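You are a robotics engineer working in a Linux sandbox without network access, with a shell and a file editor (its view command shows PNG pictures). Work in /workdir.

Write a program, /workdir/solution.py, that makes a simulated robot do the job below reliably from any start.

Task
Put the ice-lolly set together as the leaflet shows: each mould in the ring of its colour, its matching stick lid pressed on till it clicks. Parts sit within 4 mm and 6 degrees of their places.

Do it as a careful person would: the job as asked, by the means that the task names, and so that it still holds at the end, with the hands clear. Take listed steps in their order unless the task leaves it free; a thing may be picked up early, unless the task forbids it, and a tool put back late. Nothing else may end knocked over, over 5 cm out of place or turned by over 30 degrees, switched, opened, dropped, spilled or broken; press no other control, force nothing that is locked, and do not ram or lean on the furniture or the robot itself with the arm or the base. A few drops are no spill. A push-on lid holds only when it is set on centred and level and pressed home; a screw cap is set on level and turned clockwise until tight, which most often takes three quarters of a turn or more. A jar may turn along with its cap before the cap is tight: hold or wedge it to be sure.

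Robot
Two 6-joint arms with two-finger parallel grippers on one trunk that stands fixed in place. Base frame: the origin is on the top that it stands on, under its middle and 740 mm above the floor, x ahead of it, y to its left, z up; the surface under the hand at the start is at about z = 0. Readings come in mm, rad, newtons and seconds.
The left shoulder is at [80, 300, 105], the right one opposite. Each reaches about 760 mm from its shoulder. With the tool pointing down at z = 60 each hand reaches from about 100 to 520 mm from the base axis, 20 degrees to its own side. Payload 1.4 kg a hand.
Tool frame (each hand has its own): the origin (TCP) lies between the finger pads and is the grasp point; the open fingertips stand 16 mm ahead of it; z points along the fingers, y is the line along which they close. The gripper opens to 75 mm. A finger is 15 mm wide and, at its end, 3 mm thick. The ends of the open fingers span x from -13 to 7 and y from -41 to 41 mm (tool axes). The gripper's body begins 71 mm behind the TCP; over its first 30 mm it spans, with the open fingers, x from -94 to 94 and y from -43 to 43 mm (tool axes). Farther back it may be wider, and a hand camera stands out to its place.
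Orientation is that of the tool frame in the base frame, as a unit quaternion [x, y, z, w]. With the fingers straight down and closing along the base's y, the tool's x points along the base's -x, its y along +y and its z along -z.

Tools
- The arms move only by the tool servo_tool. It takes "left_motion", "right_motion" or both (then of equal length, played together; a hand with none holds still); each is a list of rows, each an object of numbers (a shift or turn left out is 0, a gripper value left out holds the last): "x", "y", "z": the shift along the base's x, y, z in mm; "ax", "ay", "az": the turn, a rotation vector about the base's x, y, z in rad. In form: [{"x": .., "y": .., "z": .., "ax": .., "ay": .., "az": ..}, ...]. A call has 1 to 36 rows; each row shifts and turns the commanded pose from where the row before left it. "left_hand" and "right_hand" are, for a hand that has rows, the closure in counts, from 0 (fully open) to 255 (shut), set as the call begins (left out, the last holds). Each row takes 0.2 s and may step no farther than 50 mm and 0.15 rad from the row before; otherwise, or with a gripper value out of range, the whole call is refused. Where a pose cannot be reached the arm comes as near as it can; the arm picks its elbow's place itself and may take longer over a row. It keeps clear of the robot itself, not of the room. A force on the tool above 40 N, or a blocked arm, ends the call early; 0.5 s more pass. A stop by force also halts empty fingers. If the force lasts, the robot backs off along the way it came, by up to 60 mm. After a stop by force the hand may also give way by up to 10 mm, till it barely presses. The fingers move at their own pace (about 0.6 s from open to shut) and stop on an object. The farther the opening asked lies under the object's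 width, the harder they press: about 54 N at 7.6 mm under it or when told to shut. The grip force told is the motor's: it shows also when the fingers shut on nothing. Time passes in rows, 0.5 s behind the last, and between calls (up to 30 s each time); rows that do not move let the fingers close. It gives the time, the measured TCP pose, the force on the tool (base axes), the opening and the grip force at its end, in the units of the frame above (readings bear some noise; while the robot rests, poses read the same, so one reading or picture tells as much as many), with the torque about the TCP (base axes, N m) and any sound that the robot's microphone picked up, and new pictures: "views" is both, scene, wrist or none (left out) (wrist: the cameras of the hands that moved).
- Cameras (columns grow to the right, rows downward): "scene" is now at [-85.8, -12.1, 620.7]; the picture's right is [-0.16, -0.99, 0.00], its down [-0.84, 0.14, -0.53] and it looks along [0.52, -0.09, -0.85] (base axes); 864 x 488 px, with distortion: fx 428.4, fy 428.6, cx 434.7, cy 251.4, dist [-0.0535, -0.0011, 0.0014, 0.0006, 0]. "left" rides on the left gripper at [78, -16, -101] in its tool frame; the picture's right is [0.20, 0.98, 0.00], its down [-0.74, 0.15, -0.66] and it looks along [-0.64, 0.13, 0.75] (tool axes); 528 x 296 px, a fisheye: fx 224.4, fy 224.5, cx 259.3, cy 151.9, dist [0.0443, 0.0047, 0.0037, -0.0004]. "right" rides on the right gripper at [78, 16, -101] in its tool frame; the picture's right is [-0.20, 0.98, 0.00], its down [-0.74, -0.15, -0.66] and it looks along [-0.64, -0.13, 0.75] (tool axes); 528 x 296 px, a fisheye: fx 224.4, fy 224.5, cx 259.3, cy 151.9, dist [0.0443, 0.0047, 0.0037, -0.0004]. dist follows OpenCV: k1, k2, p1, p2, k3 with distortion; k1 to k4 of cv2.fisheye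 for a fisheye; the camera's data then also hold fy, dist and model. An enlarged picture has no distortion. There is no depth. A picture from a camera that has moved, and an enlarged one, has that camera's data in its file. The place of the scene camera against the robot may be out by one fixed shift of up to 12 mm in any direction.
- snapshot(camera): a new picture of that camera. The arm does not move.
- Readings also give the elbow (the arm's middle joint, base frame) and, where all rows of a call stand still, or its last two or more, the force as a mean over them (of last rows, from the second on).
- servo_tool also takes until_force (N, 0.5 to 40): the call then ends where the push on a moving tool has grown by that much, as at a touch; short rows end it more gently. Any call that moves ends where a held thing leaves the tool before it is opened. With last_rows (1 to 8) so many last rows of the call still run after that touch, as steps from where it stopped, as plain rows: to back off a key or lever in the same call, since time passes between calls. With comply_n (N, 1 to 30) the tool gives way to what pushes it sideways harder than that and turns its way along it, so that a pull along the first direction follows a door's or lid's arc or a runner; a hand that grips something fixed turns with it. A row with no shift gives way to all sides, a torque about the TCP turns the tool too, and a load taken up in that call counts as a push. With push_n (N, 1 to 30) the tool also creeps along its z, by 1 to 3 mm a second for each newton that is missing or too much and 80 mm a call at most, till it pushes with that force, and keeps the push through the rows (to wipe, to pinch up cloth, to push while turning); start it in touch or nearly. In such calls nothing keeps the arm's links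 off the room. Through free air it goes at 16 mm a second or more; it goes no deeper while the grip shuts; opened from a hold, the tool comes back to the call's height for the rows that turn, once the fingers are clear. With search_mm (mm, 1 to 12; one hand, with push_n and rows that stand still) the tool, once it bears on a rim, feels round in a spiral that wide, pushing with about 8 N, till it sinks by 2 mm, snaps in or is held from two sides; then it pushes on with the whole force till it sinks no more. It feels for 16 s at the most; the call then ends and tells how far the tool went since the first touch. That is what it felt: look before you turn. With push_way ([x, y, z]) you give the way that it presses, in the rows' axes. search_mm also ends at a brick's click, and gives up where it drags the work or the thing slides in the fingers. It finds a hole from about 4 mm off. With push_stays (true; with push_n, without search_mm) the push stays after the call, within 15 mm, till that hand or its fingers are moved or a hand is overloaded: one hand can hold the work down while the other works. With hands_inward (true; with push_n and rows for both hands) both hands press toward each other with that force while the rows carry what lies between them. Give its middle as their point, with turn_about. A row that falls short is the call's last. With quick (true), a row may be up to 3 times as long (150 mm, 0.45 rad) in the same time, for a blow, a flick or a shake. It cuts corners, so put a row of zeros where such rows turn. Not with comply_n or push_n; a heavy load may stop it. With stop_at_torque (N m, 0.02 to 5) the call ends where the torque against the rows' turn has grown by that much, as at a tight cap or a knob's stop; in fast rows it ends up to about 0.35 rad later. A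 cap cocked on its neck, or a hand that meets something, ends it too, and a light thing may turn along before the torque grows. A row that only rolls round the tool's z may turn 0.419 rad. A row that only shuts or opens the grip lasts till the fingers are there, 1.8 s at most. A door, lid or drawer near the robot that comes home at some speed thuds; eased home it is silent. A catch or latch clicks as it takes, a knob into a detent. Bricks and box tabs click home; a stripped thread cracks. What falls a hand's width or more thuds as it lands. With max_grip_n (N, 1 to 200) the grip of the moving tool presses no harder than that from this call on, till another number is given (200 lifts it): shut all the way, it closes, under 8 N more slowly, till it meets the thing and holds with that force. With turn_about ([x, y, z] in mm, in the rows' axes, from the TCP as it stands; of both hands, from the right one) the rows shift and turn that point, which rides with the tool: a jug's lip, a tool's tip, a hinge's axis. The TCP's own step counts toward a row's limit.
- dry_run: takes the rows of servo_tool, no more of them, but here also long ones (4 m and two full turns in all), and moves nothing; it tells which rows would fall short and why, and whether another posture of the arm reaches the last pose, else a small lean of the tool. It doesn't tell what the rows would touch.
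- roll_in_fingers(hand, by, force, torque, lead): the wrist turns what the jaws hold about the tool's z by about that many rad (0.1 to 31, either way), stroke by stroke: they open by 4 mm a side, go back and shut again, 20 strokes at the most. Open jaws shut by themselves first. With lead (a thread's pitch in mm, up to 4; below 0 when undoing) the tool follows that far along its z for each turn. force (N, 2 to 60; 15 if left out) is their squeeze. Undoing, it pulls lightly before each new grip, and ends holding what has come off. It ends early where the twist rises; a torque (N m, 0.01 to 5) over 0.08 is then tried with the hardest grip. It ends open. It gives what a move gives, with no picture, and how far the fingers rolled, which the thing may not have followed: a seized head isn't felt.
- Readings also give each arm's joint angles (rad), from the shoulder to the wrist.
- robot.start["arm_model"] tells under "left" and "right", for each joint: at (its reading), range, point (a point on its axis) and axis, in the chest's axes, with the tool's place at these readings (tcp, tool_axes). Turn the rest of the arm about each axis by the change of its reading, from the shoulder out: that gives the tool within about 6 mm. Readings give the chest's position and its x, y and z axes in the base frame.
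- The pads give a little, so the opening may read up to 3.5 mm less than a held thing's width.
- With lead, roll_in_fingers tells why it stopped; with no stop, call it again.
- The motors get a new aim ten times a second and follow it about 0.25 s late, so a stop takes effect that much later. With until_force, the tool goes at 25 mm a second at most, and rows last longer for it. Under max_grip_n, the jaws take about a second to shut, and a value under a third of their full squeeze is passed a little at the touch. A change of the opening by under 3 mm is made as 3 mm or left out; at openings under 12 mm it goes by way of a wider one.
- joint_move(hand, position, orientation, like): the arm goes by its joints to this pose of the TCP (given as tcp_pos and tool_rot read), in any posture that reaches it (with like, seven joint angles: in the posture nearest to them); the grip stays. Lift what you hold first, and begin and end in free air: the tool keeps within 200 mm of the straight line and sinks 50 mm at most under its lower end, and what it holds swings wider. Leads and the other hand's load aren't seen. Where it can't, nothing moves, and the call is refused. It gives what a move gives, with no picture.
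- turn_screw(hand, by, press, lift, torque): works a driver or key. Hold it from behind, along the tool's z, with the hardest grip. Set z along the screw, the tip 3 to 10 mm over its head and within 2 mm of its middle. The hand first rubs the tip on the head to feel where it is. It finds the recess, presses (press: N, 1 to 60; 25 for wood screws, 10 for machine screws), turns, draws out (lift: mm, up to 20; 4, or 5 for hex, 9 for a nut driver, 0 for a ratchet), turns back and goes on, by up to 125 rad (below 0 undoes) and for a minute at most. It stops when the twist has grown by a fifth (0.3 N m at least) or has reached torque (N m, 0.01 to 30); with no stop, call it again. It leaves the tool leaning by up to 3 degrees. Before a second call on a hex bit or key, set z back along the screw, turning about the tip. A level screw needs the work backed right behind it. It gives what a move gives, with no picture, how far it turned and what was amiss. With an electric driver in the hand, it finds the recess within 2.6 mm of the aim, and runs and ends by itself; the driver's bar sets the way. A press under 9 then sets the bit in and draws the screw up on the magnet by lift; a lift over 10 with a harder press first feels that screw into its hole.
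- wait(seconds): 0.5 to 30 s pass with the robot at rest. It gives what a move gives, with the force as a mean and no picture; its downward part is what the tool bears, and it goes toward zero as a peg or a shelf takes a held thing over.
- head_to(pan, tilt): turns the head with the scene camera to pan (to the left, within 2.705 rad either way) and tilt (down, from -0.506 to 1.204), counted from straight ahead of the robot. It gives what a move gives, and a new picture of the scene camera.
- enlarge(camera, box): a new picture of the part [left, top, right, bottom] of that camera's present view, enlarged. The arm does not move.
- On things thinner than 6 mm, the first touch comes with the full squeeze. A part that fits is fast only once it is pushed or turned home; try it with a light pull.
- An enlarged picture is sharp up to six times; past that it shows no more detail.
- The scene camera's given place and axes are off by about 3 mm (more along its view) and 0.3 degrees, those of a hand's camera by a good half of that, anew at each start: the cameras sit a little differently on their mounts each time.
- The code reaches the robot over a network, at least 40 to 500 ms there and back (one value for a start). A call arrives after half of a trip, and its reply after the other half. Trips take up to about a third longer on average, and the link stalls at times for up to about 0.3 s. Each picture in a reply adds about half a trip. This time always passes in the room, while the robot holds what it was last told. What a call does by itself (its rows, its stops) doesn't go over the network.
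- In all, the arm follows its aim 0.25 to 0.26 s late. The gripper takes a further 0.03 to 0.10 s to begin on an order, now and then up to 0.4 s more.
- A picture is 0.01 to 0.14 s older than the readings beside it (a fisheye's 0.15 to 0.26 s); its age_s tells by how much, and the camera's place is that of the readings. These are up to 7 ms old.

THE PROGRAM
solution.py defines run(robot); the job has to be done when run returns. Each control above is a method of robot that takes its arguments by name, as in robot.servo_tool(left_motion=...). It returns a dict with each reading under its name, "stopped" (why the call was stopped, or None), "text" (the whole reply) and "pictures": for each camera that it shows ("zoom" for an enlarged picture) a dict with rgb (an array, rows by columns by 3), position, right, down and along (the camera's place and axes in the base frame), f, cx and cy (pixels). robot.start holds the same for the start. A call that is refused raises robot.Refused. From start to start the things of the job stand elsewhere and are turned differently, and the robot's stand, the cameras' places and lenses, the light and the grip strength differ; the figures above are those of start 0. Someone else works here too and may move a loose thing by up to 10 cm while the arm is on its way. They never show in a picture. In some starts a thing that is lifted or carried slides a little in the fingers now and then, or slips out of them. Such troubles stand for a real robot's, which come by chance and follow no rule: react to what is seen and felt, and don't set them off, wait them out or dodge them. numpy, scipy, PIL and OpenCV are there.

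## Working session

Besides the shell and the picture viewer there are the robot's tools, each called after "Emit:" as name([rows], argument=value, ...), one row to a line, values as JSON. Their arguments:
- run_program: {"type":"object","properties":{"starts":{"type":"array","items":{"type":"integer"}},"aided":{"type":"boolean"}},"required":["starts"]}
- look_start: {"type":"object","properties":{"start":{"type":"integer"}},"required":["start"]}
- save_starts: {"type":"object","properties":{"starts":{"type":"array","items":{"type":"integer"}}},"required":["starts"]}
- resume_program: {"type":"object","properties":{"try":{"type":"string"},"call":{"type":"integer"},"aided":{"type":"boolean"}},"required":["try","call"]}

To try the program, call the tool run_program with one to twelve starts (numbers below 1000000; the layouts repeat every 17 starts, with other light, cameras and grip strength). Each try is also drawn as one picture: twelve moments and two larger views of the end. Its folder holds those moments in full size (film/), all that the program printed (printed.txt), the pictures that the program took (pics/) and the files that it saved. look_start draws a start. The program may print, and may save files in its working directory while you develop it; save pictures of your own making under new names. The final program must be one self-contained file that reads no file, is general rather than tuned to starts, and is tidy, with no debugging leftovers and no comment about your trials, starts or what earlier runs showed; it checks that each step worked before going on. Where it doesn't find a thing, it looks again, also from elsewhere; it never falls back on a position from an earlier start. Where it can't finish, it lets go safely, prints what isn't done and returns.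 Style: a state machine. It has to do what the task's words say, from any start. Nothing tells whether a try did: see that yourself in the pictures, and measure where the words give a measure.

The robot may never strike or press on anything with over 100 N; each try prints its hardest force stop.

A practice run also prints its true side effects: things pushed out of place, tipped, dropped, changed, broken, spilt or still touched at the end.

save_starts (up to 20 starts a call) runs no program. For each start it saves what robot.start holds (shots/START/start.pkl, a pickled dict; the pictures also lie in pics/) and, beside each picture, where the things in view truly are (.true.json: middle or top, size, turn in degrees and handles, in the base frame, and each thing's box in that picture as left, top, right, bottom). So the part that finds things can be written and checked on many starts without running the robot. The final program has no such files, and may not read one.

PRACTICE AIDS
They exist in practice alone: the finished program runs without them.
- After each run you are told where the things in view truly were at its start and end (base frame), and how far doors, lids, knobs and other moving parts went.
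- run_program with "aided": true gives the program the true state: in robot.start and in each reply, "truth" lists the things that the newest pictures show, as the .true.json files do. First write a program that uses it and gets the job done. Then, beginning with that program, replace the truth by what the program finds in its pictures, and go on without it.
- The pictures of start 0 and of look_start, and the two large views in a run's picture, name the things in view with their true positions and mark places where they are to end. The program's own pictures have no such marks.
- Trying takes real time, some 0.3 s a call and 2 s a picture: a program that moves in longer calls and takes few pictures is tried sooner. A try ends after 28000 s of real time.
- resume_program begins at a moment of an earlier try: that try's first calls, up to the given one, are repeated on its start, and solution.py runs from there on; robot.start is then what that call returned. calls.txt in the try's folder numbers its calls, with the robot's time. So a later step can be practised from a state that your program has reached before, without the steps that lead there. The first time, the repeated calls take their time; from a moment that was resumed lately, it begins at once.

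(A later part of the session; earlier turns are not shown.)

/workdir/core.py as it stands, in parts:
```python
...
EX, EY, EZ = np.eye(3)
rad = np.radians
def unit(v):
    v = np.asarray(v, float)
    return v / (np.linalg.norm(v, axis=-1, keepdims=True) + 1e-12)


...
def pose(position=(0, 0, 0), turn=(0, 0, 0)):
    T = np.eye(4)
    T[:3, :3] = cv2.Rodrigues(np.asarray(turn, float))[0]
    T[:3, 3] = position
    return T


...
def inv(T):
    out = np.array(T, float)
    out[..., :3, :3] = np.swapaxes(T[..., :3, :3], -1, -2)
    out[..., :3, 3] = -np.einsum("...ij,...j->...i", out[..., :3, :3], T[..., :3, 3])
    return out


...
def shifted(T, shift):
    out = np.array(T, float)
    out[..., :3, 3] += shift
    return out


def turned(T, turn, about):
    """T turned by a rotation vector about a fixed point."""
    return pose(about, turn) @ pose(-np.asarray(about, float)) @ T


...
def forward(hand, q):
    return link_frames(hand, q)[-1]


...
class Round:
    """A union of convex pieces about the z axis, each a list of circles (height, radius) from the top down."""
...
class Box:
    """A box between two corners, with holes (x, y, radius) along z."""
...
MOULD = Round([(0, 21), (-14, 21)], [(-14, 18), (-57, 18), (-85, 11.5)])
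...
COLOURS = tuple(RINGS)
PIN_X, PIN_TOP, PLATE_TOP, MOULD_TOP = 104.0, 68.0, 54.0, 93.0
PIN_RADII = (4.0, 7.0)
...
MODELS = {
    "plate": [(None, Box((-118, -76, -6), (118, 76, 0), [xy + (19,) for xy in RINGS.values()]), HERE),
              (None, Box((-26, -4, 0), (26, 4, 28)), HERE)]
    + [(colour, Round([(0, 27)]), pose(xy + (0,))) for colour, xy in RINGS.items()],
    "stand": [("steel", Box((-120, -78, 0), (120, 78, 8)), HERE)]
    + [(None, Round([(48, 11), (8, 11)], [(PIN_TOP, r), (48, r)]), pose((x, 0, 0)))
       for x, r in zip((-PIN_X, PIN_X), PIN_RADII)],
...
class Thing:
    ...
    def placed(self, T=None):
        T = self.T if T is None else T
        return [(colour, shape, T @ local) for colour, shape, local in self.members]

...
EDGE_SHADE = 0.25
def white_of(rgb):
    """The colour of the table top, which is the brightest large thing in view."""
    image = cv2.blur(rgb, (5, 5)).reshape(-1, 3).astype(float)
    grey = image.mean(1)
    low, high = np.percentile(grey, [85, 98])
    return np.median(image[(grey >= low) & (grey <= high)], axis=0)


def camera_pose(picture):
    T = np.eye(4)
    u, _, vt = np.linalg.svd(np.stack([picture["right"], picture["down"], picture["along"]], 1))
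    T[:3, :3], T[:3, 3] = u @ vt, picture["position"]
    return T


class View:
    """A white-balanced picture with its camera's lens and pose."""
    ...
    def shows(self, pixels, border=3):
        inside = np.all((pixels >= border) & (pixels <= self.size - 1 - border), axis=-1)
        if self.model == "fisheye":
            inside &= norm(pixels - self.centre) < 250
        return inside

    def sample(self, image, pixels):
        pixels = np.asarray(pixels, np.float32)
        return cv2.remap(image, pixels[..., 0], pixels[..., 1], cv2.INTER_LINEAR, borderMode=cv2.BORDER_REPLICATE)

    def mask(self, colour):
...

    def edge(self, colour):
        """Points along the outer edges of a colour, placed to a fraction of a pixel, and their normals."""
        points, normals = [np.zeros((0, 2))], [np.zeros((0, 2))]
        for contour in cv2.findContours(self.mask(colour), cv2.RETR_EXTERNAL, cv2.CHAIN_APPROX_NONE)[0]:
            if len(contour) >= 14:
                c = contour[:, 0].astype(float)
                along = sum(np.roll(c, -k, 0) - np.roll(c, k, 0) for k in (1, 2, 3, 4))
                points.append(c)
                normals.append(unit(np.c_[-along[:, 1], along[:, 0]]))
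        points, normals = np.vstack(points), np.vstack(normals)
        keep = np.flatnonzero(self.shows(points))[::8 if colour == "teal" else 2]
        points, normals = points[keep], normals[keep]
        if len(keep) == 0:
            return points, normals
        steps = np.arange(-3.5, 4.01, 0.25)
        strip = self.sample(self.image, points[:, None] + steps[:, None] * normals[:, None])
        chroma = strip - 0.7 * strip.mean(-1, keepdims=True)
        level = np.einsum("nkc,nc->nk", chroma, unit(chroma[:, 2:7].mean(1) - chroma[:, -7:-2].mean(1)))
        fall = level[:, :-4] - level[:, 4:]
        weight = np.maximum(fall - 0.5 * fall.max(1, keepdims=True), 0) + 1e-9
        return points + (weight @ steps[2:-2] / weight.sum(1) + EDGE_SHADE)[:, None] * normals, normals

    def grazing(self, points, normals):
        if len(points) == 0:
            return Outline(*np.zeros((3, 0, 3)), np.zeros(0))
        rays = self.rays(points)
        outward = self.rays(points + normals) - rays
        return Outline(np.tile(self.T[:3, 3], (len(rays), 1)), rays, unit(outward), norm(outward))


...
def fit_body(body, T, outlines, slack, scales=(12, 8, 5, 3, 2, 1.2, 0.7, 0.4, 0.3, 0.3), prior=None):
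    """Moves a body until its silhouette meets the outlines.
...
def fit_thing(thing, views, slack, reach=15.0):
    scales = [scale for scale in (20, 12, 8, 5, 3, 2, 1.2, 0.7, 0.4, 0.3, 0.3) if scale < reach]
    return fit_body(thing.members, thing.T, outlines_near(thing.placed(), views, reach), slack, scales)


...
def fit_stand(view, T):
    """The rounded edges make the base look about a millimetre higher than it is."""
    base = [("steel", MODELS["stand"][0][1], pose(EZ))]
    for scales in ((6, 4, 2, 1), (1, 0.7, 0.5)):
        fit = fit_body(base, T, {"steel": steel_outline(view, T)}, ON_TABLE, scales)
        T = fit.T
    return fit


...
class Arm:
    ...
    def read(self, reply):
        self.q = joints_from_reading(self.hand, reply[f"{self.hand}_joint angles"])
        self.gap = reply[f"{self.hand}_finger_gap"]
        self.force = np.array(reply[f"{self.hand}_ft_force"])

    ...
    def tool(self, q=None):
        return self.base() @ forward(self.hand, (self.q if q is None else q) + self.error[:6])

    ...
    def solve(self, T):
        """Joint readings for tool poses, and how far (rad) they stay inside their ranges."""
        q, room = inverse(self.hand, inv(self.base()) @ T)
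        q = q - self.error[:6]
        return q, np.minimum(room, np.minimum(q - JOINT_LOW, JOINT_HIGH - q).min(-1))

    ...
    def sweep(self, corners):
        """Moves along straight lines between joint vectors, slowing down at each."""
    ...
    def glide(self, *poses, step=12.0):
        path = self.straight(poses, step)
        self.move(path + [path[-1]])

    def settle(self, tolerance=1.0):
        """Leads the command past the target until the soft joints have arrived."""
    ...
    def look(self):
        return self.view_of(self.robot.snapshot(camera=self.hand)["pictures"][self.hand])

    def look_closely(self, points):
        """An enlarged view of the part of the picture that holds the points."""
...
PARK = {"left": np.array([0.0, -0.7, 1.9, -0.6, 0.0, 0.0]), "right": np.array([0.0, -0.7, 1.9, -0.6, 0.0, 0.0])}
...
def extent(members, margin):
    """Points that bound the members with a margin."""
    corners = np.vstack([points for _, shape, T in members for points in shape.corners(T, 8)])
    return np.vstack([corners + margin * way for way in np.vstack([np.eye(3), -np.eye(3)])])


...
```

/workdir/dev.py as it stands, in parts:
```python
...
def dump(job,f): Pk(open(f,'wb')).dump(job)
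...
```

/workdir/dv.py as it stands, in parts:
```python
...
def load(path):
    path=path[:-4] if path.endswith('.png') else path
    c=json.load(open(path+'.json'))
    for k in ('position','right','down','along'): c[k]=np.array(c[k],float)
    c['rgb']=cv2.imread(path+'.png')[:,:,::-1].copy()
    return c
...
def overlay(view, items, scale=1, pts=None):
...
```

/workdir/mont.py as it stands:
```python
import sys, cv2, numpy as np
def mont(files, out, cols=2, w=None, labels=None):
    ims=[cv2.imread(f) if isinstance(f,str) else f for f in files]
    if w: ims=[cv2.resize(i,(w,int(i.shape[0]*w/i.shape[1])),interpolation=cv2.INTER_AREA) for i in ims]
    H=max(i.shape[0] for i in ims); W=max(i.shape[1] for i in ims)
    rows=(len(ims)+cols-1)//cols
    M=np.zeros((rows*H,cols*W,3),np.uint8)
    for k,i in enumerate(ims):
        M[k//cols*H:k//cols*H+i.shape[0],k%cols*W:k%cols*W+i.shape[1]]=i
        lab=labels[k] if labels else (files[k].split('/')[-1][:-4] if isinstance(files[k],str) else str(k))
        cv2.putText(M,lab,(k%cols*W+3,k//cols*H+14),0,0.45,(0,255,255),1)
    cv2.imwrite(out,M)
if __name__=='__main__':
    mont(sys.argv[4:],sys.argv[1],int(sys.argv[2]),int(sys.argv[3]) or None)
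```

View /workdir/runs/014_start3/film.png

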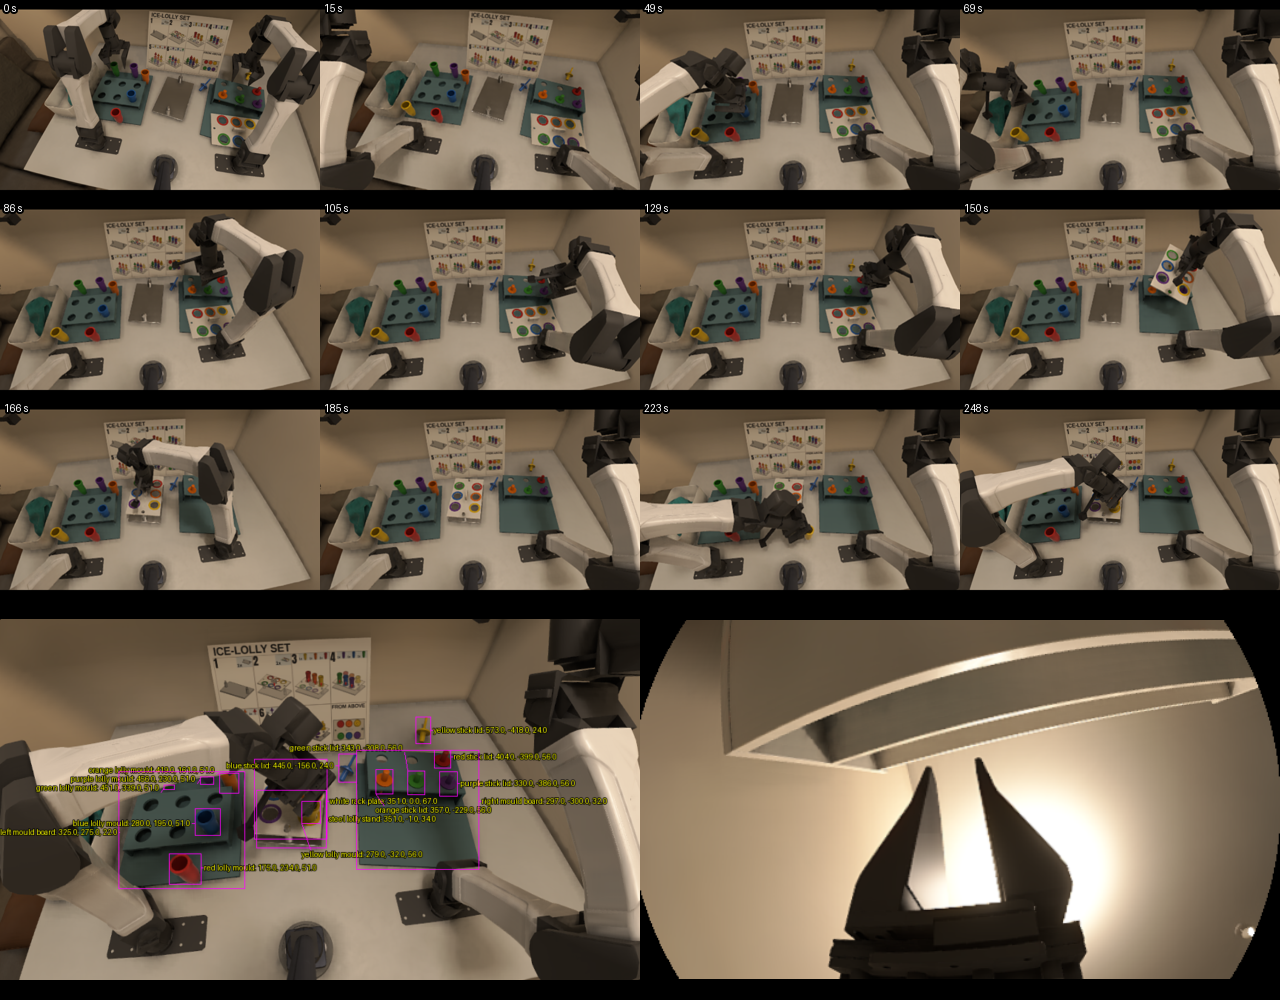

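```bash
cd /workdir && ls runs/014_start3/pics | tail -32; ls v | head -100; tail -12 runs/014_start3/calls.txt
```

```text
043_right.json
043_right.png
046_right.json
046_right.png
048_right.json
048_right.png
054_right.json
054_right.png
055_zoom.json
055_zoom.png
061_zoom.json
061_zoom.png
070_zoom.json
070_zoom.png
075_zoom.json
075_zoom.png
079_zoom.json
079_zoom.png
091_left.json
091_left.png
092_zoom.json
092_zoom.png
099_zoom.json
099_zoom.png
112_left.json
112_left.png
113_zoom.json
113_zoom.png
118_zoom.json
118_zoom.png
121_zoom.json
121_zoom.png
a.png
all0.png
all1.png
all2.png
b.png
m1.png
m2.png
mos0.png
mos1.png
mos10.png
mos11.png
mos12.png
mos13.png
mos14.png
mos15.png
mos16.png
mos2.png
mos3.png
mos4.png
mos5.png
mos6.png
mos7.png
mos8.png
mos9.png
truth.txt
world0.pkl
world1.pkl
world10.pkl
world11.pkl
world12.pkl
world13.pkl
world14.pkl
world15.pkl
world16.pkl
world2.pkl
world3.pkl
world4.pkl
world5.pkl
world6.pkl
world7.pkl
world8.pkl
world9.pkl
95 233.1 s servo_tool
96 233.3 s enlarge
97 236.2 s servo_tool
98 236.3 s enlarge
99 238.0 s servo_tool
100 239.1 s servo_tool
101 241.2 s servo_tool
102 242.3 s servo_tool
103 243.4 s servo_tool
104 244.5 s servo_tool
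105 246.3 s servo_tool
106 248.2 s servo_tool
```

```bash
cd /workdir && cat > solution.py <<'EOF'
import sys, pickle
sys.path.insert(0,'/workdir')
from core import *
from dv import save
def run(robot):
    class R:
        start=pickle.load(open('/workdir/shots/3/start.pkl','rb'))
        def __getattr__(s,n): return getattr(robot,n)
    L,Rr=Arm(R(),'left'),Arm(R(),'right')
    for a in (L,Rr):
        a.read(robot.start); a.target=a.q; a.aim=forward(a.hand,a.q)
    L.error=np.r_[rad([0.6,-0.1,0.6,-1.2,2.8,-2.8]),-1.3,7.1,0.6,0,0,0,0.4,-0.3,-0.4,0,0,0]
    L.glide(shifted(L.tool(),(0,30,50)))
    L.sweep([L.q-(0,0.3,0,0,0,0),PARK['left']])
    robot.enlarge(camera='scene',box=[380,190,580,303])
    robot.enlarge(camera='scene',box=[400,40,640,175])
    # side view with the left camera
    eye=np.array([230.,200,150]); at=np.array([280.,-30,40])
    out=[]
    for h in (150,110):
        eye[2]=h
        z=unit(at-eye); z=unit(z-0.42*EZ*(1)); x=unit(np.cross(z,EZ)); y=np.cross(z,x)
        best=None
        for flip in (1,-1):
            C=np.eye(4); C[:3,:3]=np.c_[flip*x,flip*y,z]; C[:3,3]=eye
            T=C@inv(L.mount); q,room=L.solve(T); print(flip,room,T[:3,3],T[:3,2])
    robot.snapshot(camera='left')
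EOF
```

```text
(no output)
```

Emit:
resume_program(try="014_start3", call=106, aided=true)

```text
start 3: the program ran to its end; ended at 258 s after 5 calls; force stops 0; side effects: none; picture: runs/015_start3/film.png
truly, at the start (base frame, mm): steel lolly stand middle [351.0, -1.0, 34.0], turned 169.0 degrees; white rack plate middle [204.0, -303.0, 25.0], turned -90.0 degrees; green lolly mould middle [451.0, 339.0, 51.0], turned -43.0 degrees; purple lolly mould middle [456.0, 230.0, 51.0], turned 78.0 degrees; orange lolly mould middle [419.0, 161.0, 51.0], turned -140.0 degrees; yellow lolly mould middle [189.0, 376.0, 51.0], turned 124.0 degrees; red lolly mould middle [175.0, 234.0, 51.0], turned -69.0 degrees; blue lolly mould middle [280.0, 195.0, 51.0], turned -90.0 degrees; blue stick lid middle [445.0, -156.0, 24.0], turned 114.0 degrees; yellow stick lid middle [573.0, -418.0, 24.0], turned -109.0 degrees; red stick lid middle [404.0, -399.0, 56.0], turned -100.0 degrees; orange stick lid middle [357.0, -229.0, 56.0], turned -100.0 degrees; green stick lid middle [343.0, -308.0, 56.0], turned -100.0 degrees; purple stick lid middle [330.0, -386.0, 56.0], turned -100.0 degrees; right mould board middle [297.0, -300.0, 32.0], turned -100.0 degrees; left mould board middle [325.0, 275.0, 22.0], turned -90.0 degrees
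truly, at the end (base frame, mm): steel lolly stand middle [351.0, -1.0, 34.0], turned 169.0 degrees; white rack plate middle [351.0, 0.0, 67.0], turned 169.0 degrees; green lolly mould middle [451.0, 339.0, 51.0], turned -43.0 degrees; purple lolly mould middle [456.0, 230.0, 51.0], turned 78.0 degrees; orange lolly mould middle [419.0, 161.0, 51.0], turned -140.0 degrees; yellow lolly mould middle [279.0, -32.0, 56.0], turned 93.0 degrees; red lolly mould middle [175.0, 234.0, 51.0], turned -70.0 degrees; blue lolly mould middle [280.0, 195.0, 51.0], turned -90.0 degrees; blue stick lid middle [445.0, -156.0, 24.0], turned 114.0 degrees; yellow stick lid middle [573.0, -418.0, 24.0], turned -109.0 degrees; red stick lid middle [404.0, -399.0, 56.0], turned -100.0 degrees; orange stick lid middle [357.0, -229.0, 56.0], turned -100.0 degrees; green stick lid middle [343.0, -308.0, 56.0], turned -100.0 degrees; purple stick lid middle [330.0, -386.0, 56.0], turned -100.0 degrees
1 -0.8310947302360188 [250.79249289 103.98541224  66.69640717] [ 0.21104141 -0.97688378 -0.034053  ]
-1 0.5479244482252017 [249.21824736 111.96518259  57.96116421] [ 0.02364521 -0.1026747  -0.99443391]
1 -1.1989526074309766 [252.69195201  95.24790029  38.56688217] [ 0.21046151 -0.97421623  0.08129381]
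-1 0.7693024927039771 [251.3429489  102.1915555   28.95307459] [ 0.04782919 -0.21392101 -0.97567934]
```

```bash
cd /workdir && ls runs/015_start3/pics | tail; python3 mont.py v/a.png 1 1000 $(ls runs/015_start3/pics/*zoom.png | tail -2)
```

```text
134_zoom.json
134_zoom.png
135_zoom.json
135_zoom.png
136_left.json
136_left.png
```

View /workdir/v/a.png

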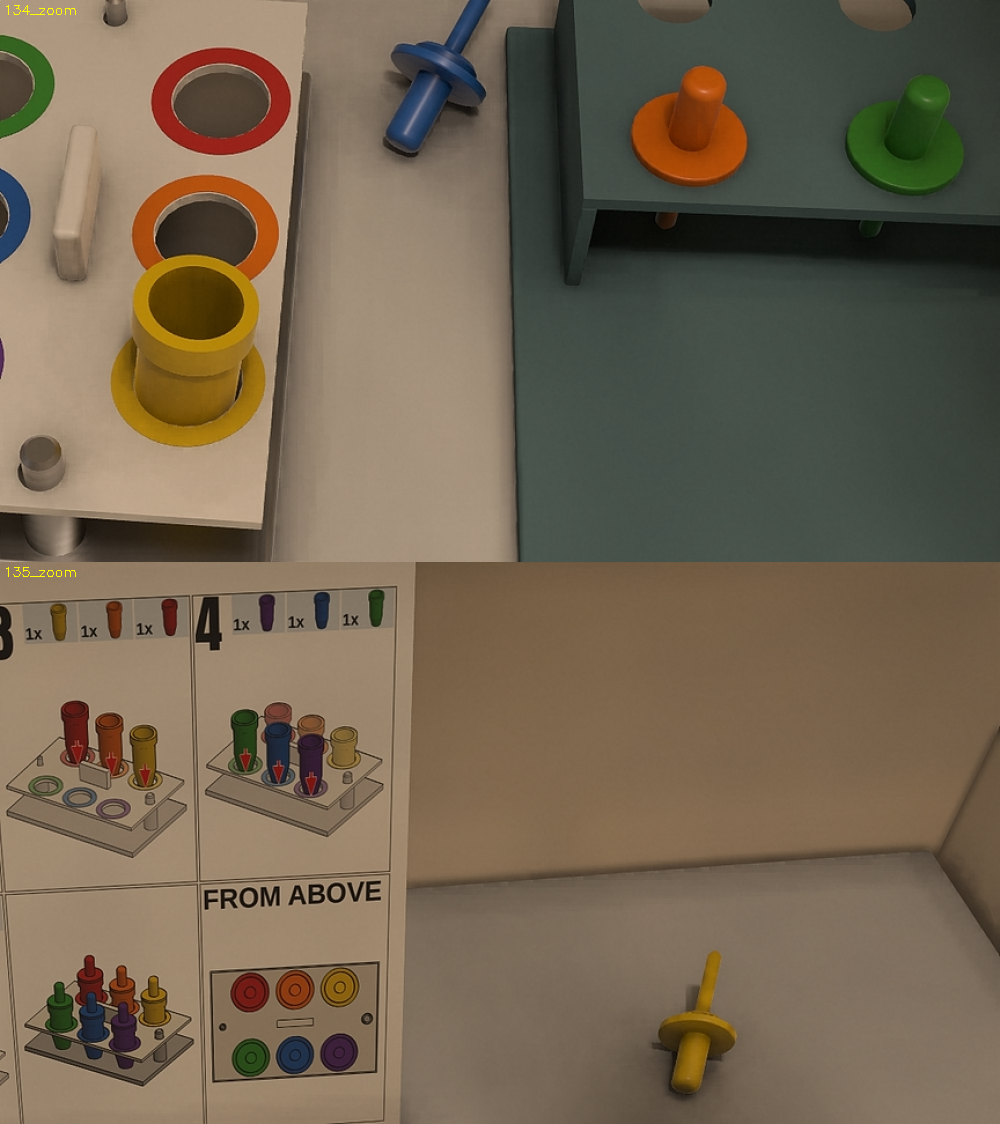

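```bash
cd /workdir && cat > solution.py <<'EOF'
import sys, pickle
sys.path.insert(0,'/workdir')
from core import *
from dv import save, overlay
def run(robot):
    class R:
        start=pickle.load(open('/workdir/shots/3/start.pkl','rb'))
        def __getattr__(s,n): return getattr(robot,n)
    L,Rr=Arm(R(),'left'),Arm(R(),'right')
    for a in (L,Rr):
        a.read(robot.start); a.target=a.q; a.aim=forward(a.hand,a.q)
    Rr.error=np.r_[rad([-0.8,-0.1,-0.2,3.7,-3.,3.6]),14.6,-5.1,-5.2,0,0,0,0.5,-0.3,-0.7,0,0,0]
    L.error=np.r_[rad([0.6,-0.1,0.6,-1.2,2.8,-2.8]),-1.3,7.1,0.6,0,0,0,0.4,-0.3,-0.4,0,0,0]
    L.glide(shifted(L.tool(),(0,30,50)))
    L.sweep([L.q-(0,0.3,0,0,0,0),PARK['left']])
    T=np.eye(4); T[:3,:3]=np.c_[(0,-1,0),(-1,0,0),(0,0,-1)]; T[:3,3]=(215,-175,45)
    T=turned(T,rad(25)*EX,T[:3,3]); T=turned(T,rad(-20)*EZ,T[:3,3])
    q,room=Rr.solve(T); q2,r2=Rr.solve(shifted(T,110*EZ)); print(room,r2,q)
    Rr.sweep([q2]); Rr.glide(T); Rr.settle()
    v=Rr.look()
    m=Thing('mould',pose((279,-32,98.5)),'yellow')
    v=Rr.look_closely(extent(m.placed(),25))
    cv2.imwrite('o.png',overlay(v,[(MOULD,m.T)],2))
    pickle.dump(v,open('v.pkl','wb'))
EOF
```

```text
(no output)
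```

Emit:
resume_program(try="014_start3", call=106)

```text
start 3: the program ran to its end; ended at 268 s after 7 calls; force stops 0; side effects: none; picture: runs/016_start3/film.png
truly, at the start (base frame, mm): steel lolly stand middle [351.0, -1.0, 34.0], turned 169.0 degrees; white rack plate middle [204.0, -303.0, 25.0], turned -90.0 degrees; green lolly mould middle [451.0, 339.0, 51.0], turned -43.0 degrees; purple lolly mould middle [456.0, 230.0, 51.0], turned 78.0 degrees; orange lolly mould middle [419.0, 161.0, 51.0], turned -140.0 degrees; yellow lolly mould middle [189.0, 376.0, 51.0], turned 124.0 degrees; red lolly mould middle [175.0, 234.0, 51.0], turned -69.0 degrees; blue lolly mould middle [280.0, 195.0, 51.0], turned -90.0 degrees; blue stick lid middle [445.0, -156.0, 24.0], turned 114.0 degrees; yellow stick lid middle [573.0, -418.0, 24.0], turned -109.0 degrees; red stick lid middle [404.0, -399.0, 56.0], turned -100.0 degrees; orange stick lid middle [357.0, -229.0, 56.0], turned -100.0 degrees; green stick lid middle [343.0, -308.0, 56.0], turned -100.0 degrees; purple stick lid middle [330.0, -386.0, 56.0], turned -100.0 degrees; right mould board middle [297.0, -300.0, 32.0], turned -100.0 degrees; left mould board middle [325.0, 275.0, 22.0], turned -90.0 degrees
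truly, at the end (base frame, mm): steel lolly stand middle [351.0, -1.0, 34.0], turned 169.0 degrees; white rack plate middle [351.0, 0.0, 67.0], turned 169.0 degrees; green lolly mould middle [451.0, 339.0, 51.0], turned -43.0 degrees; purple lolly mould middle [456.0, 230.0, 51.0], turned 78.0 degrees; orange lolly mould middle [419.0, 161.0, 51.0], turned -140.0 degrees; yellow lolly mould middle [279.0, -32.0, 56.0], turned 93.0 degrees; red lolly mould middle [175.0, 234.0, 51.0], turned -70.0 degrees; blue lolly mould middle [280.0, 195.0, 51.0], turned -90.0 degrees; blue stick lid middle [445.0, -156.0, 24.0], turned 114.0 degrees; yellow stick lid middle [573.0, -418.0, 24.0], turned -109.0 degrees; red stick lid middle [404.0, -399.0, 56.0], turned -100.0 degrees; orange stick lid middle [357.0, -229.0, 56.0], turned -100.0 degrees; green stick lid middle [343.0, -308.0, 56.0], turned -100.0 degrees; purple stick lid middle [330.0, -386.0, 56.0], turned -100.0 degrees; right mould board middle [297.0, -300.0, 32.0], turned -100.0 degrees; leaflet middle [626.0, -26.0, 133.0], turned -92.0 degrees
0.37403501683593887 0.37403501683593887 [ 0.67646052 -0.51388501  2.515302    0.70441101 -0.17377669 -0.57881535]
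```

View /workdir/runs/016_start3/o.png

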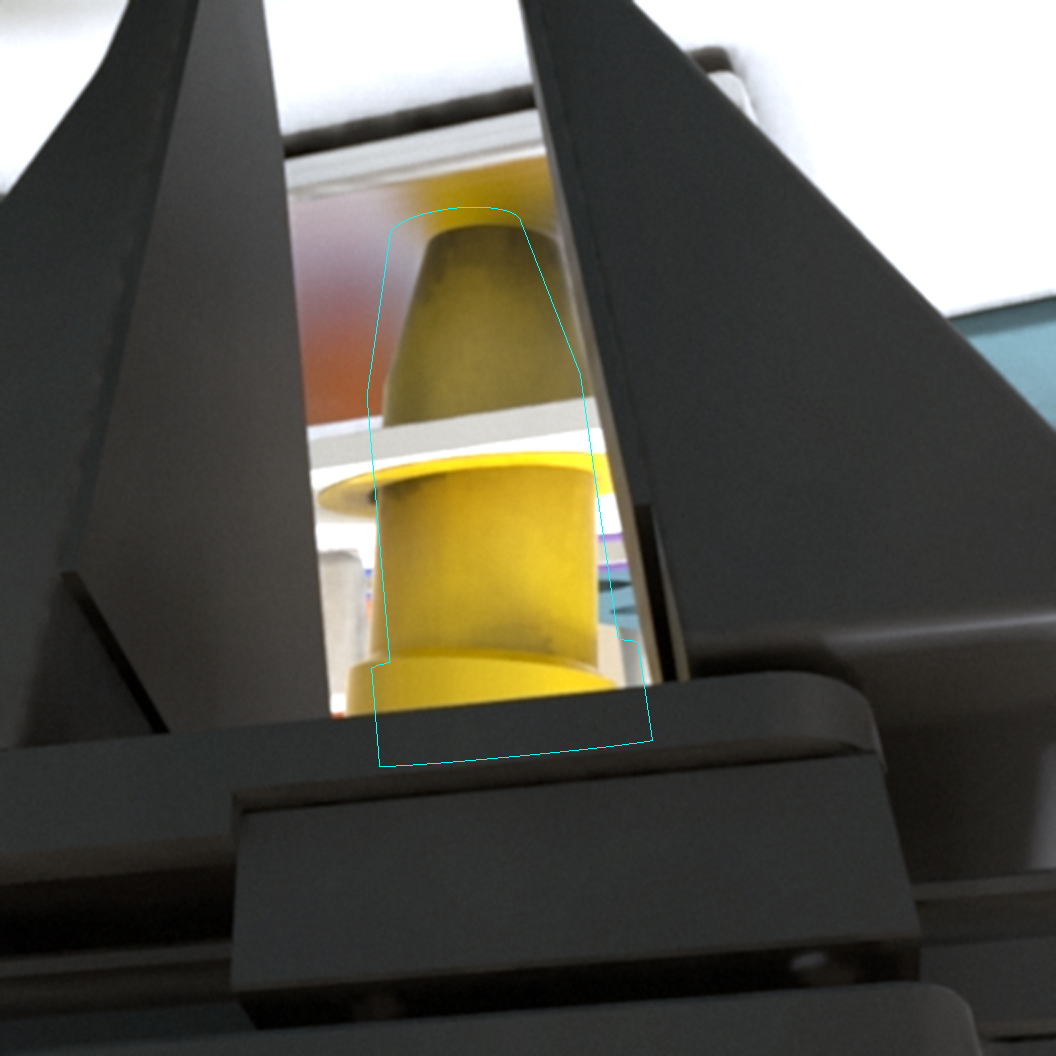

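```bash
cd /workdir && cat > solution.py <<'EOF'
import sys, pickle
sys.path.insert(0,'/workdir')
from core import *
np.set_printoptions(precision=1,suppress=True)
def run(robot):
    def tr(tag):
        r=robot.snapshot(camera='left'); t=r['truth']; t=t['things'] if isinstance(t,dict) else t
        print(tag,[(o['centre'],o['tilt']) for o in t if o['name'] in('yellow lolly mould','white rack plate')])
    tr('start')
    for k in range(6):
        r=robot.servo_tool(left_motion=[{'z':-4}]*2+[{}]*2)
        print(r['left_tcp_pos'],r['left_ft_force'],end=' '); tr(k)
    r=robot.servo_tool(left_motion=[{}]*5,left_hand=65,max_grip_n=200); tr('open')
    r=robot.servo_tool(left_motion=[{}]*5); tr('open')
EOF
```

```text
(no output)
```

Emit:
resume_program(try="014_start3", call=100, aided=true)

```text
start 3: the program ran to its end; ended at 255 s after 17 calls; force stops 0; side effects: none; picture: runs/017_start3/film.png
truly, at the start (base frame, mm): steel lolly stand middle [351.0, -1.0, 34.0], turned 169.0 degrees; white rack plate middle [204.0, -303.0, 25.0], turned -90.0 degrees; green lolly mould middle [451.0, 339.0, 51.0], turned -43.0 degrees; purple lolly mould middle [456.0, 230.0, 51.0], turned 78.0 degrees; orange lolly mould middle [419.0, 161.0, 51.0], turned -140.0 degrees; yellow lolly mould middle [189.0, 376.0, 51.0], turned 124.0 degrees; red lolly mould middle [175.0, 234.0, 51.0], turned -69.0 degrees; blue lolly mould middle [280.0, 195.0, 51.0], turned -90.0 degrees; blue stick lid middle [445.0, -156.0, 24.0], turned 114.0 degrees; yellow stick lid middle [573.0, -418.0, 24.0], turned -109.0 degrees; red stick lid middle [404.0, -399.0, 56.0], turned -100.0 degrees; orange stick lid middle [357.0, -229.0, 56.0], turned -100.0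 degrees; green stick lid middle [343.0, -308.0, 56.0], turned -100.0 degrees; purple stick lid middle [330.0, -386.0, 56.0], turned -100.0 degrees; right mould board middle [297.0, -300.0, 32.0], turned -100.0 degrees; left mould board middle [325.0, 275.0, 22.0], turned -90.0 degrees
truly, at the end (base frame, mm): steel lolly stand middle [351.0, -1.0, 34.0], turned 169.0 degrees; white rack plate middle [352.0, 0.0, 67.0], turned 169.0 degrees; orange lolly mould middle [419.0, 161.0, 51.0], turned -140.0 degrees; yellow lolly mould middle [281.0, -33.0, 55.0], turned 94.0 degrees; red lolly mould middle [175.0, 234.0, 51.0], turned -70.0 degrees; blue lolly mould middle [280.0, 195.0, 51.0], turned -90.0 degrees; blue stick lid middle [445.0, -156.0, 24.0], turned 114.0 degrees; yellow stick lid middle [573.0, -418.0, 24.0], turned -109.0 degrees; red stick lid middle [404.0, -399.0, 56.0], turned -100.0 degrees; orange stick lid middle [357.0, -229.0, 56.0], turned -100.0 degrees; green stick lid middle [343.0, -308.0, 56.0], turned -100.0 degrees; purple stick lid middle [330.0, -386.0, 56.0], turned -100.0 degrees; right mould board middle [297.0, -300.0, 32.0], turned -100.0 degrees; left mould board middle [325.0, 275.0, 22.0], turned -90.0 degrees; leaflet middle [626.0, -26.0, 133.0], turned -92.0 degrees
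start [([352.0, 0.0, 67.0], 0), ([279.0, -34.0, 99.0], 1)]
[290.6, -41.9, 125.3] [0.3, -2.3, 0.0] 0 [([352.0, 0.0, 67.0], 0), ([279.0, -34.0, 93.0], 1)]
[290.6, -41.8, 117.8] [-0.6, -1.0, 1.3] 1 [([352.0, 0.0, 67.0], 0), ([280.0, -34.0, 85.0], 1)]
[290.8, -41.9, 111.8] [-0.8, 0.3, 0.5] 2 [([352.0, 0.0, 67.0], 0), ([280.0, -34.0, 79.0], 2)]
[291.3, -42.6, 103.2] [-0.9, 0.2, 0.8] 3 [([352.0, 0.0, 67.0], 0), ([280.0, -34.0, 71.0], 2)]
[291.3, -41.9, 94.1] [0.5, 0.3, -0.2] 4 [([352.0, 0.0, 67.0], 0), ([281.0, -34.0, 62.0], 2)]
[290.5, -40.7, 87.0] [-0.9, 0.7, 2.0] 5 [([352.0, 0.0, 67.0], 0), ([280.0, -32.0, 55.0], 1)]
open [([352.0, 0.0, 67.0], 0), ([281.0, -33.0, 55.0], 0)]
open [([352.0, 0.0, 67.0], 0), ([281.0, -33.0, 55.0], 0)]
```

```bash
cd /workdir
python3 - <<'EOF'
import cv2,numpy as np
ims=[cv2.imread(f'/workdir/runs/014_start3/pics/{n}_zoom.png') for n in ('092','113','118','121')]
ims=[cv2.resize(i,(528,528)) for i in ims]
cv2.imwrite('/workdir/v/a.png',np.vstack([np.hstack(ims[:2]),np.hstack(ims[2:])]))
EOF
```

```text
(no output)
```

View /workdir/v/a.png

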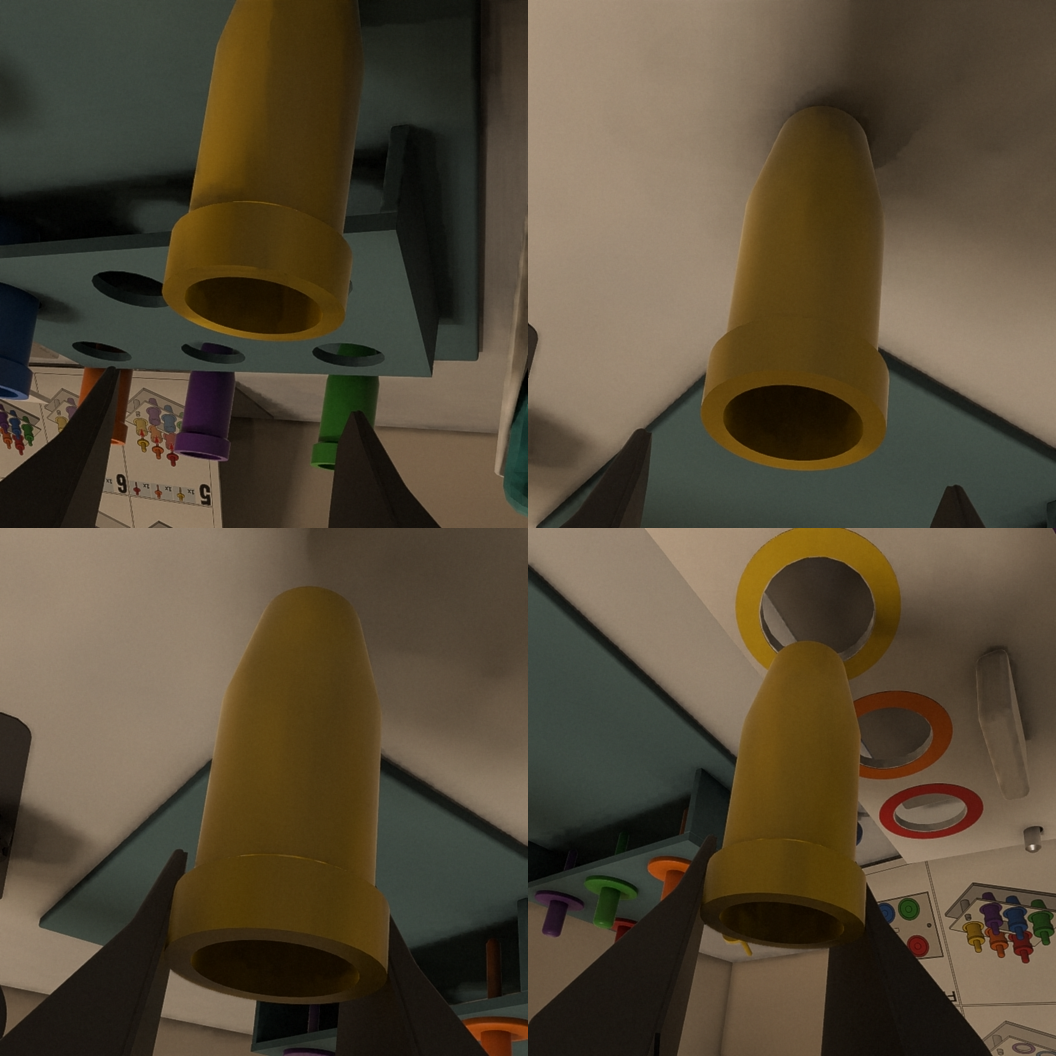

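```bash
cd /workdir && cat t_parts.py sv.py | head -80; python3 - <<'EOF'
import re
p='/workdir/src/p3_vision.py'; s=open(p).read()
a=s.index('    def edge(self, colour):'); b=s.index('    def grazing(')
s=s[:a]+'''    def edge(self, colour):
        """Points along the outer edges of a colour, placed to a fraction of a pixel, and their normals.

        A glossy part pales toward its rim, so the edge is the sharpest step at or a little outside the mask.
        """
        points, normals, reach = [np.zeros((0, 2))], [np.zeros((0, 2))], [np.zeros(0)]
        for contour in cv2.findContours(self.mask(colour), cv2.RETR_EXTERNAL, cv2.CHAIN_APPROX_NONE)[0]:
            if len(contour) >= 14:
                c = contour[:, 0].astype(float)
                along = sum(np.roll(c, -k, 0) - np.roll(c, k, 0) for k in range(1, 5 + len(c) // 150))
                points.append(c)
                normals.append(unit(np.c_[-along[:, 1], along[:, 0]]))
                reach.append(np.full(len(c), 4 + (colour != "teal") * min(0.04 * np.sqrt(cv2.contourArea(contour)), 12)))
        points, normals, reach = np.vstack(points), np.vstack(normals), np.concatenate(reach)
        keep = np.flatnonzero(self.shows(points))[::8 if colour == "teal" else 2]
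        points, normals, reach = points[keep], normals[keep], reach[keep]
        if len(keep) == 0:
            return points, normals
        steps = np.arange(-3.5, reach.max() + 0.01, 0.25)
        strip = self.sample(self.image, points[:, None] + np.minimum(steps, reach[:, None])[..., None] * normals[:, None])
        chroma = strip - 0.7 * strip.mean(-1, keepdims=True)
        level = np.einsum("nkc,nc->nk", chroma, unit(chroma[:, 2:7].mean(1) - chroma[:, -7:-2].mean(1)))
        fall = level[:, :-4] - level[:, 4:]
        near_peak = np.abs(steps[2:-2] - steps[2:-2][fall.argmax(1)][:, None]) <= 1.5
        weight = near_peak * np.maximum(fall - 0.5 * fall.max(1, keepdims=True), 0) + 1e-9
        return points + (weight @ steps[2:-2] / weight.sum(1) + EDGE_SHADE)[:, None] * normals, normals

'''+s[b:]
open(p,'w').write(s)
p='/workdir/src/p2_shapes.py'; s=open(p).read()
s=s.replace('104.0, 68.0, 54.0, 93.0','104.0, 68.0, 56.0, 97.0').replace('Box((-120, -78, 0), (120, 78, 8))','Box((-120, -78, 4), (120, 78, 12))').replace('Round([(48, 11), (8, 11)], [(PIN_TOP, r), (48, r)])','Round([(50, 11), (12, 11)], [(PIN_TOP, r), (50, r)])')
open(p,'w').write(s)
p='/workdir/src/p4_finding.py'; s=open(p).read()
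s=s.replace('''    """The rounded edges make the base look about a millimetre higher than it is."""
    base = [("steel", MODELS["stand"][0][1], pose(EZ))]
    for scales in ((6, 4, 2, 1), (1, 0.7, 0.5)):
        fit = fit_body(base, T,''','''    for scales in ((6, 4, 2, 1), (1, 0.7, 0.5)):
        fit = fit_body(MODELS["stand"][:1], T,''')
open(p,'w').write(s)
EOF
./build.sh; cat > t_edge.py <<'EOF'
from core import *
from dv import *
np.set_printoptions(precision=2,suppress=True)
W=white_of(load('runs/014_start3/pics/000_left.png')['rgb'])
ims=[]
for n,o in (('092',(189,376,93)),('113',(150,-78.7,85)),('118',(150,-78,119)),('121',(280,-34,160))):
    c=load(f'runs/014_start3/pics/{n}_zoom.png'); v=View(c,W,camera_pose(c))
    m=Thing('mould',pose(o),'yellow')
    m.T=fit_thing(m,[v],(30,30,30,.2,.2,.2),40).T
    f=fit_thing(m,[v],(30,30,30,.2,.2,.2),8)
    C=inv(v.T)@f.T
    print(n,f.count,round(f.share,2),np.std(f.gap[f.good]).round(3),'cam',C[:3,3],C[:3,2])
    im=overlay(v,[(MOULD,f.T)]); 
    for p in v.edges['yellow'][0]: cv2.circle(im,tuple(np.round(p).astype(int).tolist()),1,(0,0,255),-1)
    ims.append(cv2.resize(im,(528,528)))
cv2.imwrite('/workdir/v/a.png',np.vstack([np.hstack(ims[:2]),np.hstack(ims[2:])]))
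EOF
python3 t_edge.py
```

```text
from sv import *
import time
from dv import overlay
from mont import mont
from multiprocessing import Pool
cv2.setNumThreads(1)
def one(s):
    st,r,m=survey(s); v=View(m,white_of(m['rgb']),camera_pose(m)); tr=truth(s); t0=time.time()
    v.T=levelling(v,[find_rack(v,'mould rack',1),find_rack(v,'lid rack',-1)])@v.T
    D=pickle.load(open('cams.pkl','rb'))[s]@inv(v.T)
    things=[t for t in (find_table(v),find_leaflet(v),find_basket(v),find_rack(v,'mould rack',1),find_rack(v,'lid rack',-1),find_stand(v),find_plate(v)) if t]
    t1=time.time(); S=Sight(v,things); parts=[]
    for c in COLOURS: parts+=S.find_parts(c,SHAPES)
    out=f'{s} t={t1-t0:.1f},{time.time()-t1:.1f} n={len(parts)} dz={np.round(apply(D,[[370,250,0],[370,-350,0],[550,0,0]])[:,2],1)}'
    for p in parts:
        o=tr.get(p.colour+(' lolly mould' if p.kind=='mould' else ' stick lid'))
        if not o: out+=f' {p.name}?'; continue
        e=apply(D,p.middle())-o['centre']; tl=np.degrees(np.arccos(p.T[2,2]))-o['tilt']
        if norm(e)>3.5 or abs(tl)>3 or not p.sure: out+=f' | {p.name} {np.round(e)} {tl:.0f} {"" if p.sure else "UNSURE"}'
    pickle.dump((v.T,things+parts),open(f'v/world{s}.pkl','wb'))
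    return out
if __name__=='__main__':
    ss=[int(a) for a in sys.argv[1:]] or range(17)
    with Pool(2) as P:
        for o in P.imap(one,ss): print(o)
import pickle,glob,sys
sys.path.insert(0,'/workdir')
from core import *
def survey(s):
    f=glob.glob(f'/workdir/runs/00[67]_start{s}/survey.pkl')[0]
    return pickle.load(open(f,'rb'))
from dv import truth
np.set_printoptions(precision=2,suppress=True,linewidth=160)
def true_body(s):
    T=truth(s); body=[]
    p=T['white rack plate']
    if p['tilt']==0:
        P=flat_pose(p['centre'][0],p['centre'][1],14,rad(p['yaw']))
        body+=[(c,sh,P@l) for c,sh,l in MODELS['plate'][2:]]
    for c in COLOURS:
        o=T.get(c+' lolly mould')
        if o and o['tilt']==0: body.append((c,MOULD,pose((o['centre'][0],o['centre'][1],85 if o['centre'][2]<46 else 93))))
        o=T.get(c+' stick lid')
        if o and o['tilt']==0: body.append((c,LID,pose((o['centre'][0],o['centre'][1],64))))
    return body
def true_view(s):
    st,r,m=survey(s)
    v=View(m,white_of(m['rgb']),camera_pose(m))
    body=true_body(s); outl=outlines_near(body,[v],20,400)
    C=v.T[:3,3].copy()
    f=fit_body([(c,sh,pose(-C)@T) for c,sh,T in body],pose(C),outl,np.r_[15,15,15,.01,.01,.01],scales=(15,12,8,5,3,2,1.2,.7,.5,.5))
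    D=f.T@pose(-C)
    T0=v.T; v.T=inv(D)@v.T
    return v,f,np.r_[v.T[:3,3]-C,np.degrees(rotvec(v.T@inv(T0)))]
def rectify(v,o,ex,ey,w,h,s):
    X,Y=np.meshgrid((np.arange(int(w*s))+.5)/s-w/2,(np.arange(int(h*s))+.5)/s-h/2)
    uv=v.project(np.array(o)+X[...,None]*np.array(ex)-Y[...,None]*np.array(ey))
    return np.clip(v.sample(v.image,uv)*210,0,255).astype(np.uint8)
def tv(s):
    st,r,m=survey(s)
    return View(m,white_of(m['rgb']),pickle.load(open('/workdir/cams.pkl','rb'))[s])
def crops(v,parts,size=70,px=300,T=None):
    ims=[]
    for p in parts:
        c=v.project(p.middle()); r=int(size*v.focal[0]/norm(p.middle()-v.T[:3,3])); x0,y0=max(0,int(c[0])-r),max(0,int(c[1])-r); k=px/(2*r)
        im=cv2.resize(np.clip(v.image[y0:y0+2*r,x0:x0+2*r]*210,0,255).astype(np.uint8)[:,:,::-1],None,fx=k,fy=k,interpolation=cv2.INTER_CUBIC)
        m=np.zeros(im.shape[:2],np.uint8)
        for rim in p.shape.corners(p.T,48):
            cv2.fillConvexPoly(m,cv2.convexHull(np.int32(((v.project(rim)-(x0,y0)+.5)*k-.5)*8)),1,shift=3)
        cv2.drawContours(im,cv2.findContours(m,cv2.RETR_EXTERNAL,cv2.CHAIN_APPROX_NONE)[0],-1,(255,255,0),1)
        for u in (v.edge(p.colour)[0]-(x0,y0)+.5)*k-.5: cv2.circle(im,(int(u[0]),int(u[1])),0,(255,255,255),-1)
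        ims.append(im)
    return ims
092 197 0.98 0.148 cam [  4.99 -39.07 132.82] [-0.15  0.99 -0.07]
113 202 0.95 0.142 cam [ -0.02 -33.25 168.51] [-0.09  0.94 -0.32]
118 162 0.84 0.169 cam [  1.12   2.33 116.29] [-0.1   0.94 -0.32]
121 42 0.22 0.191 cam [  1.49   1.62 120.1 ] [-0.1   0.97  0.24]
```

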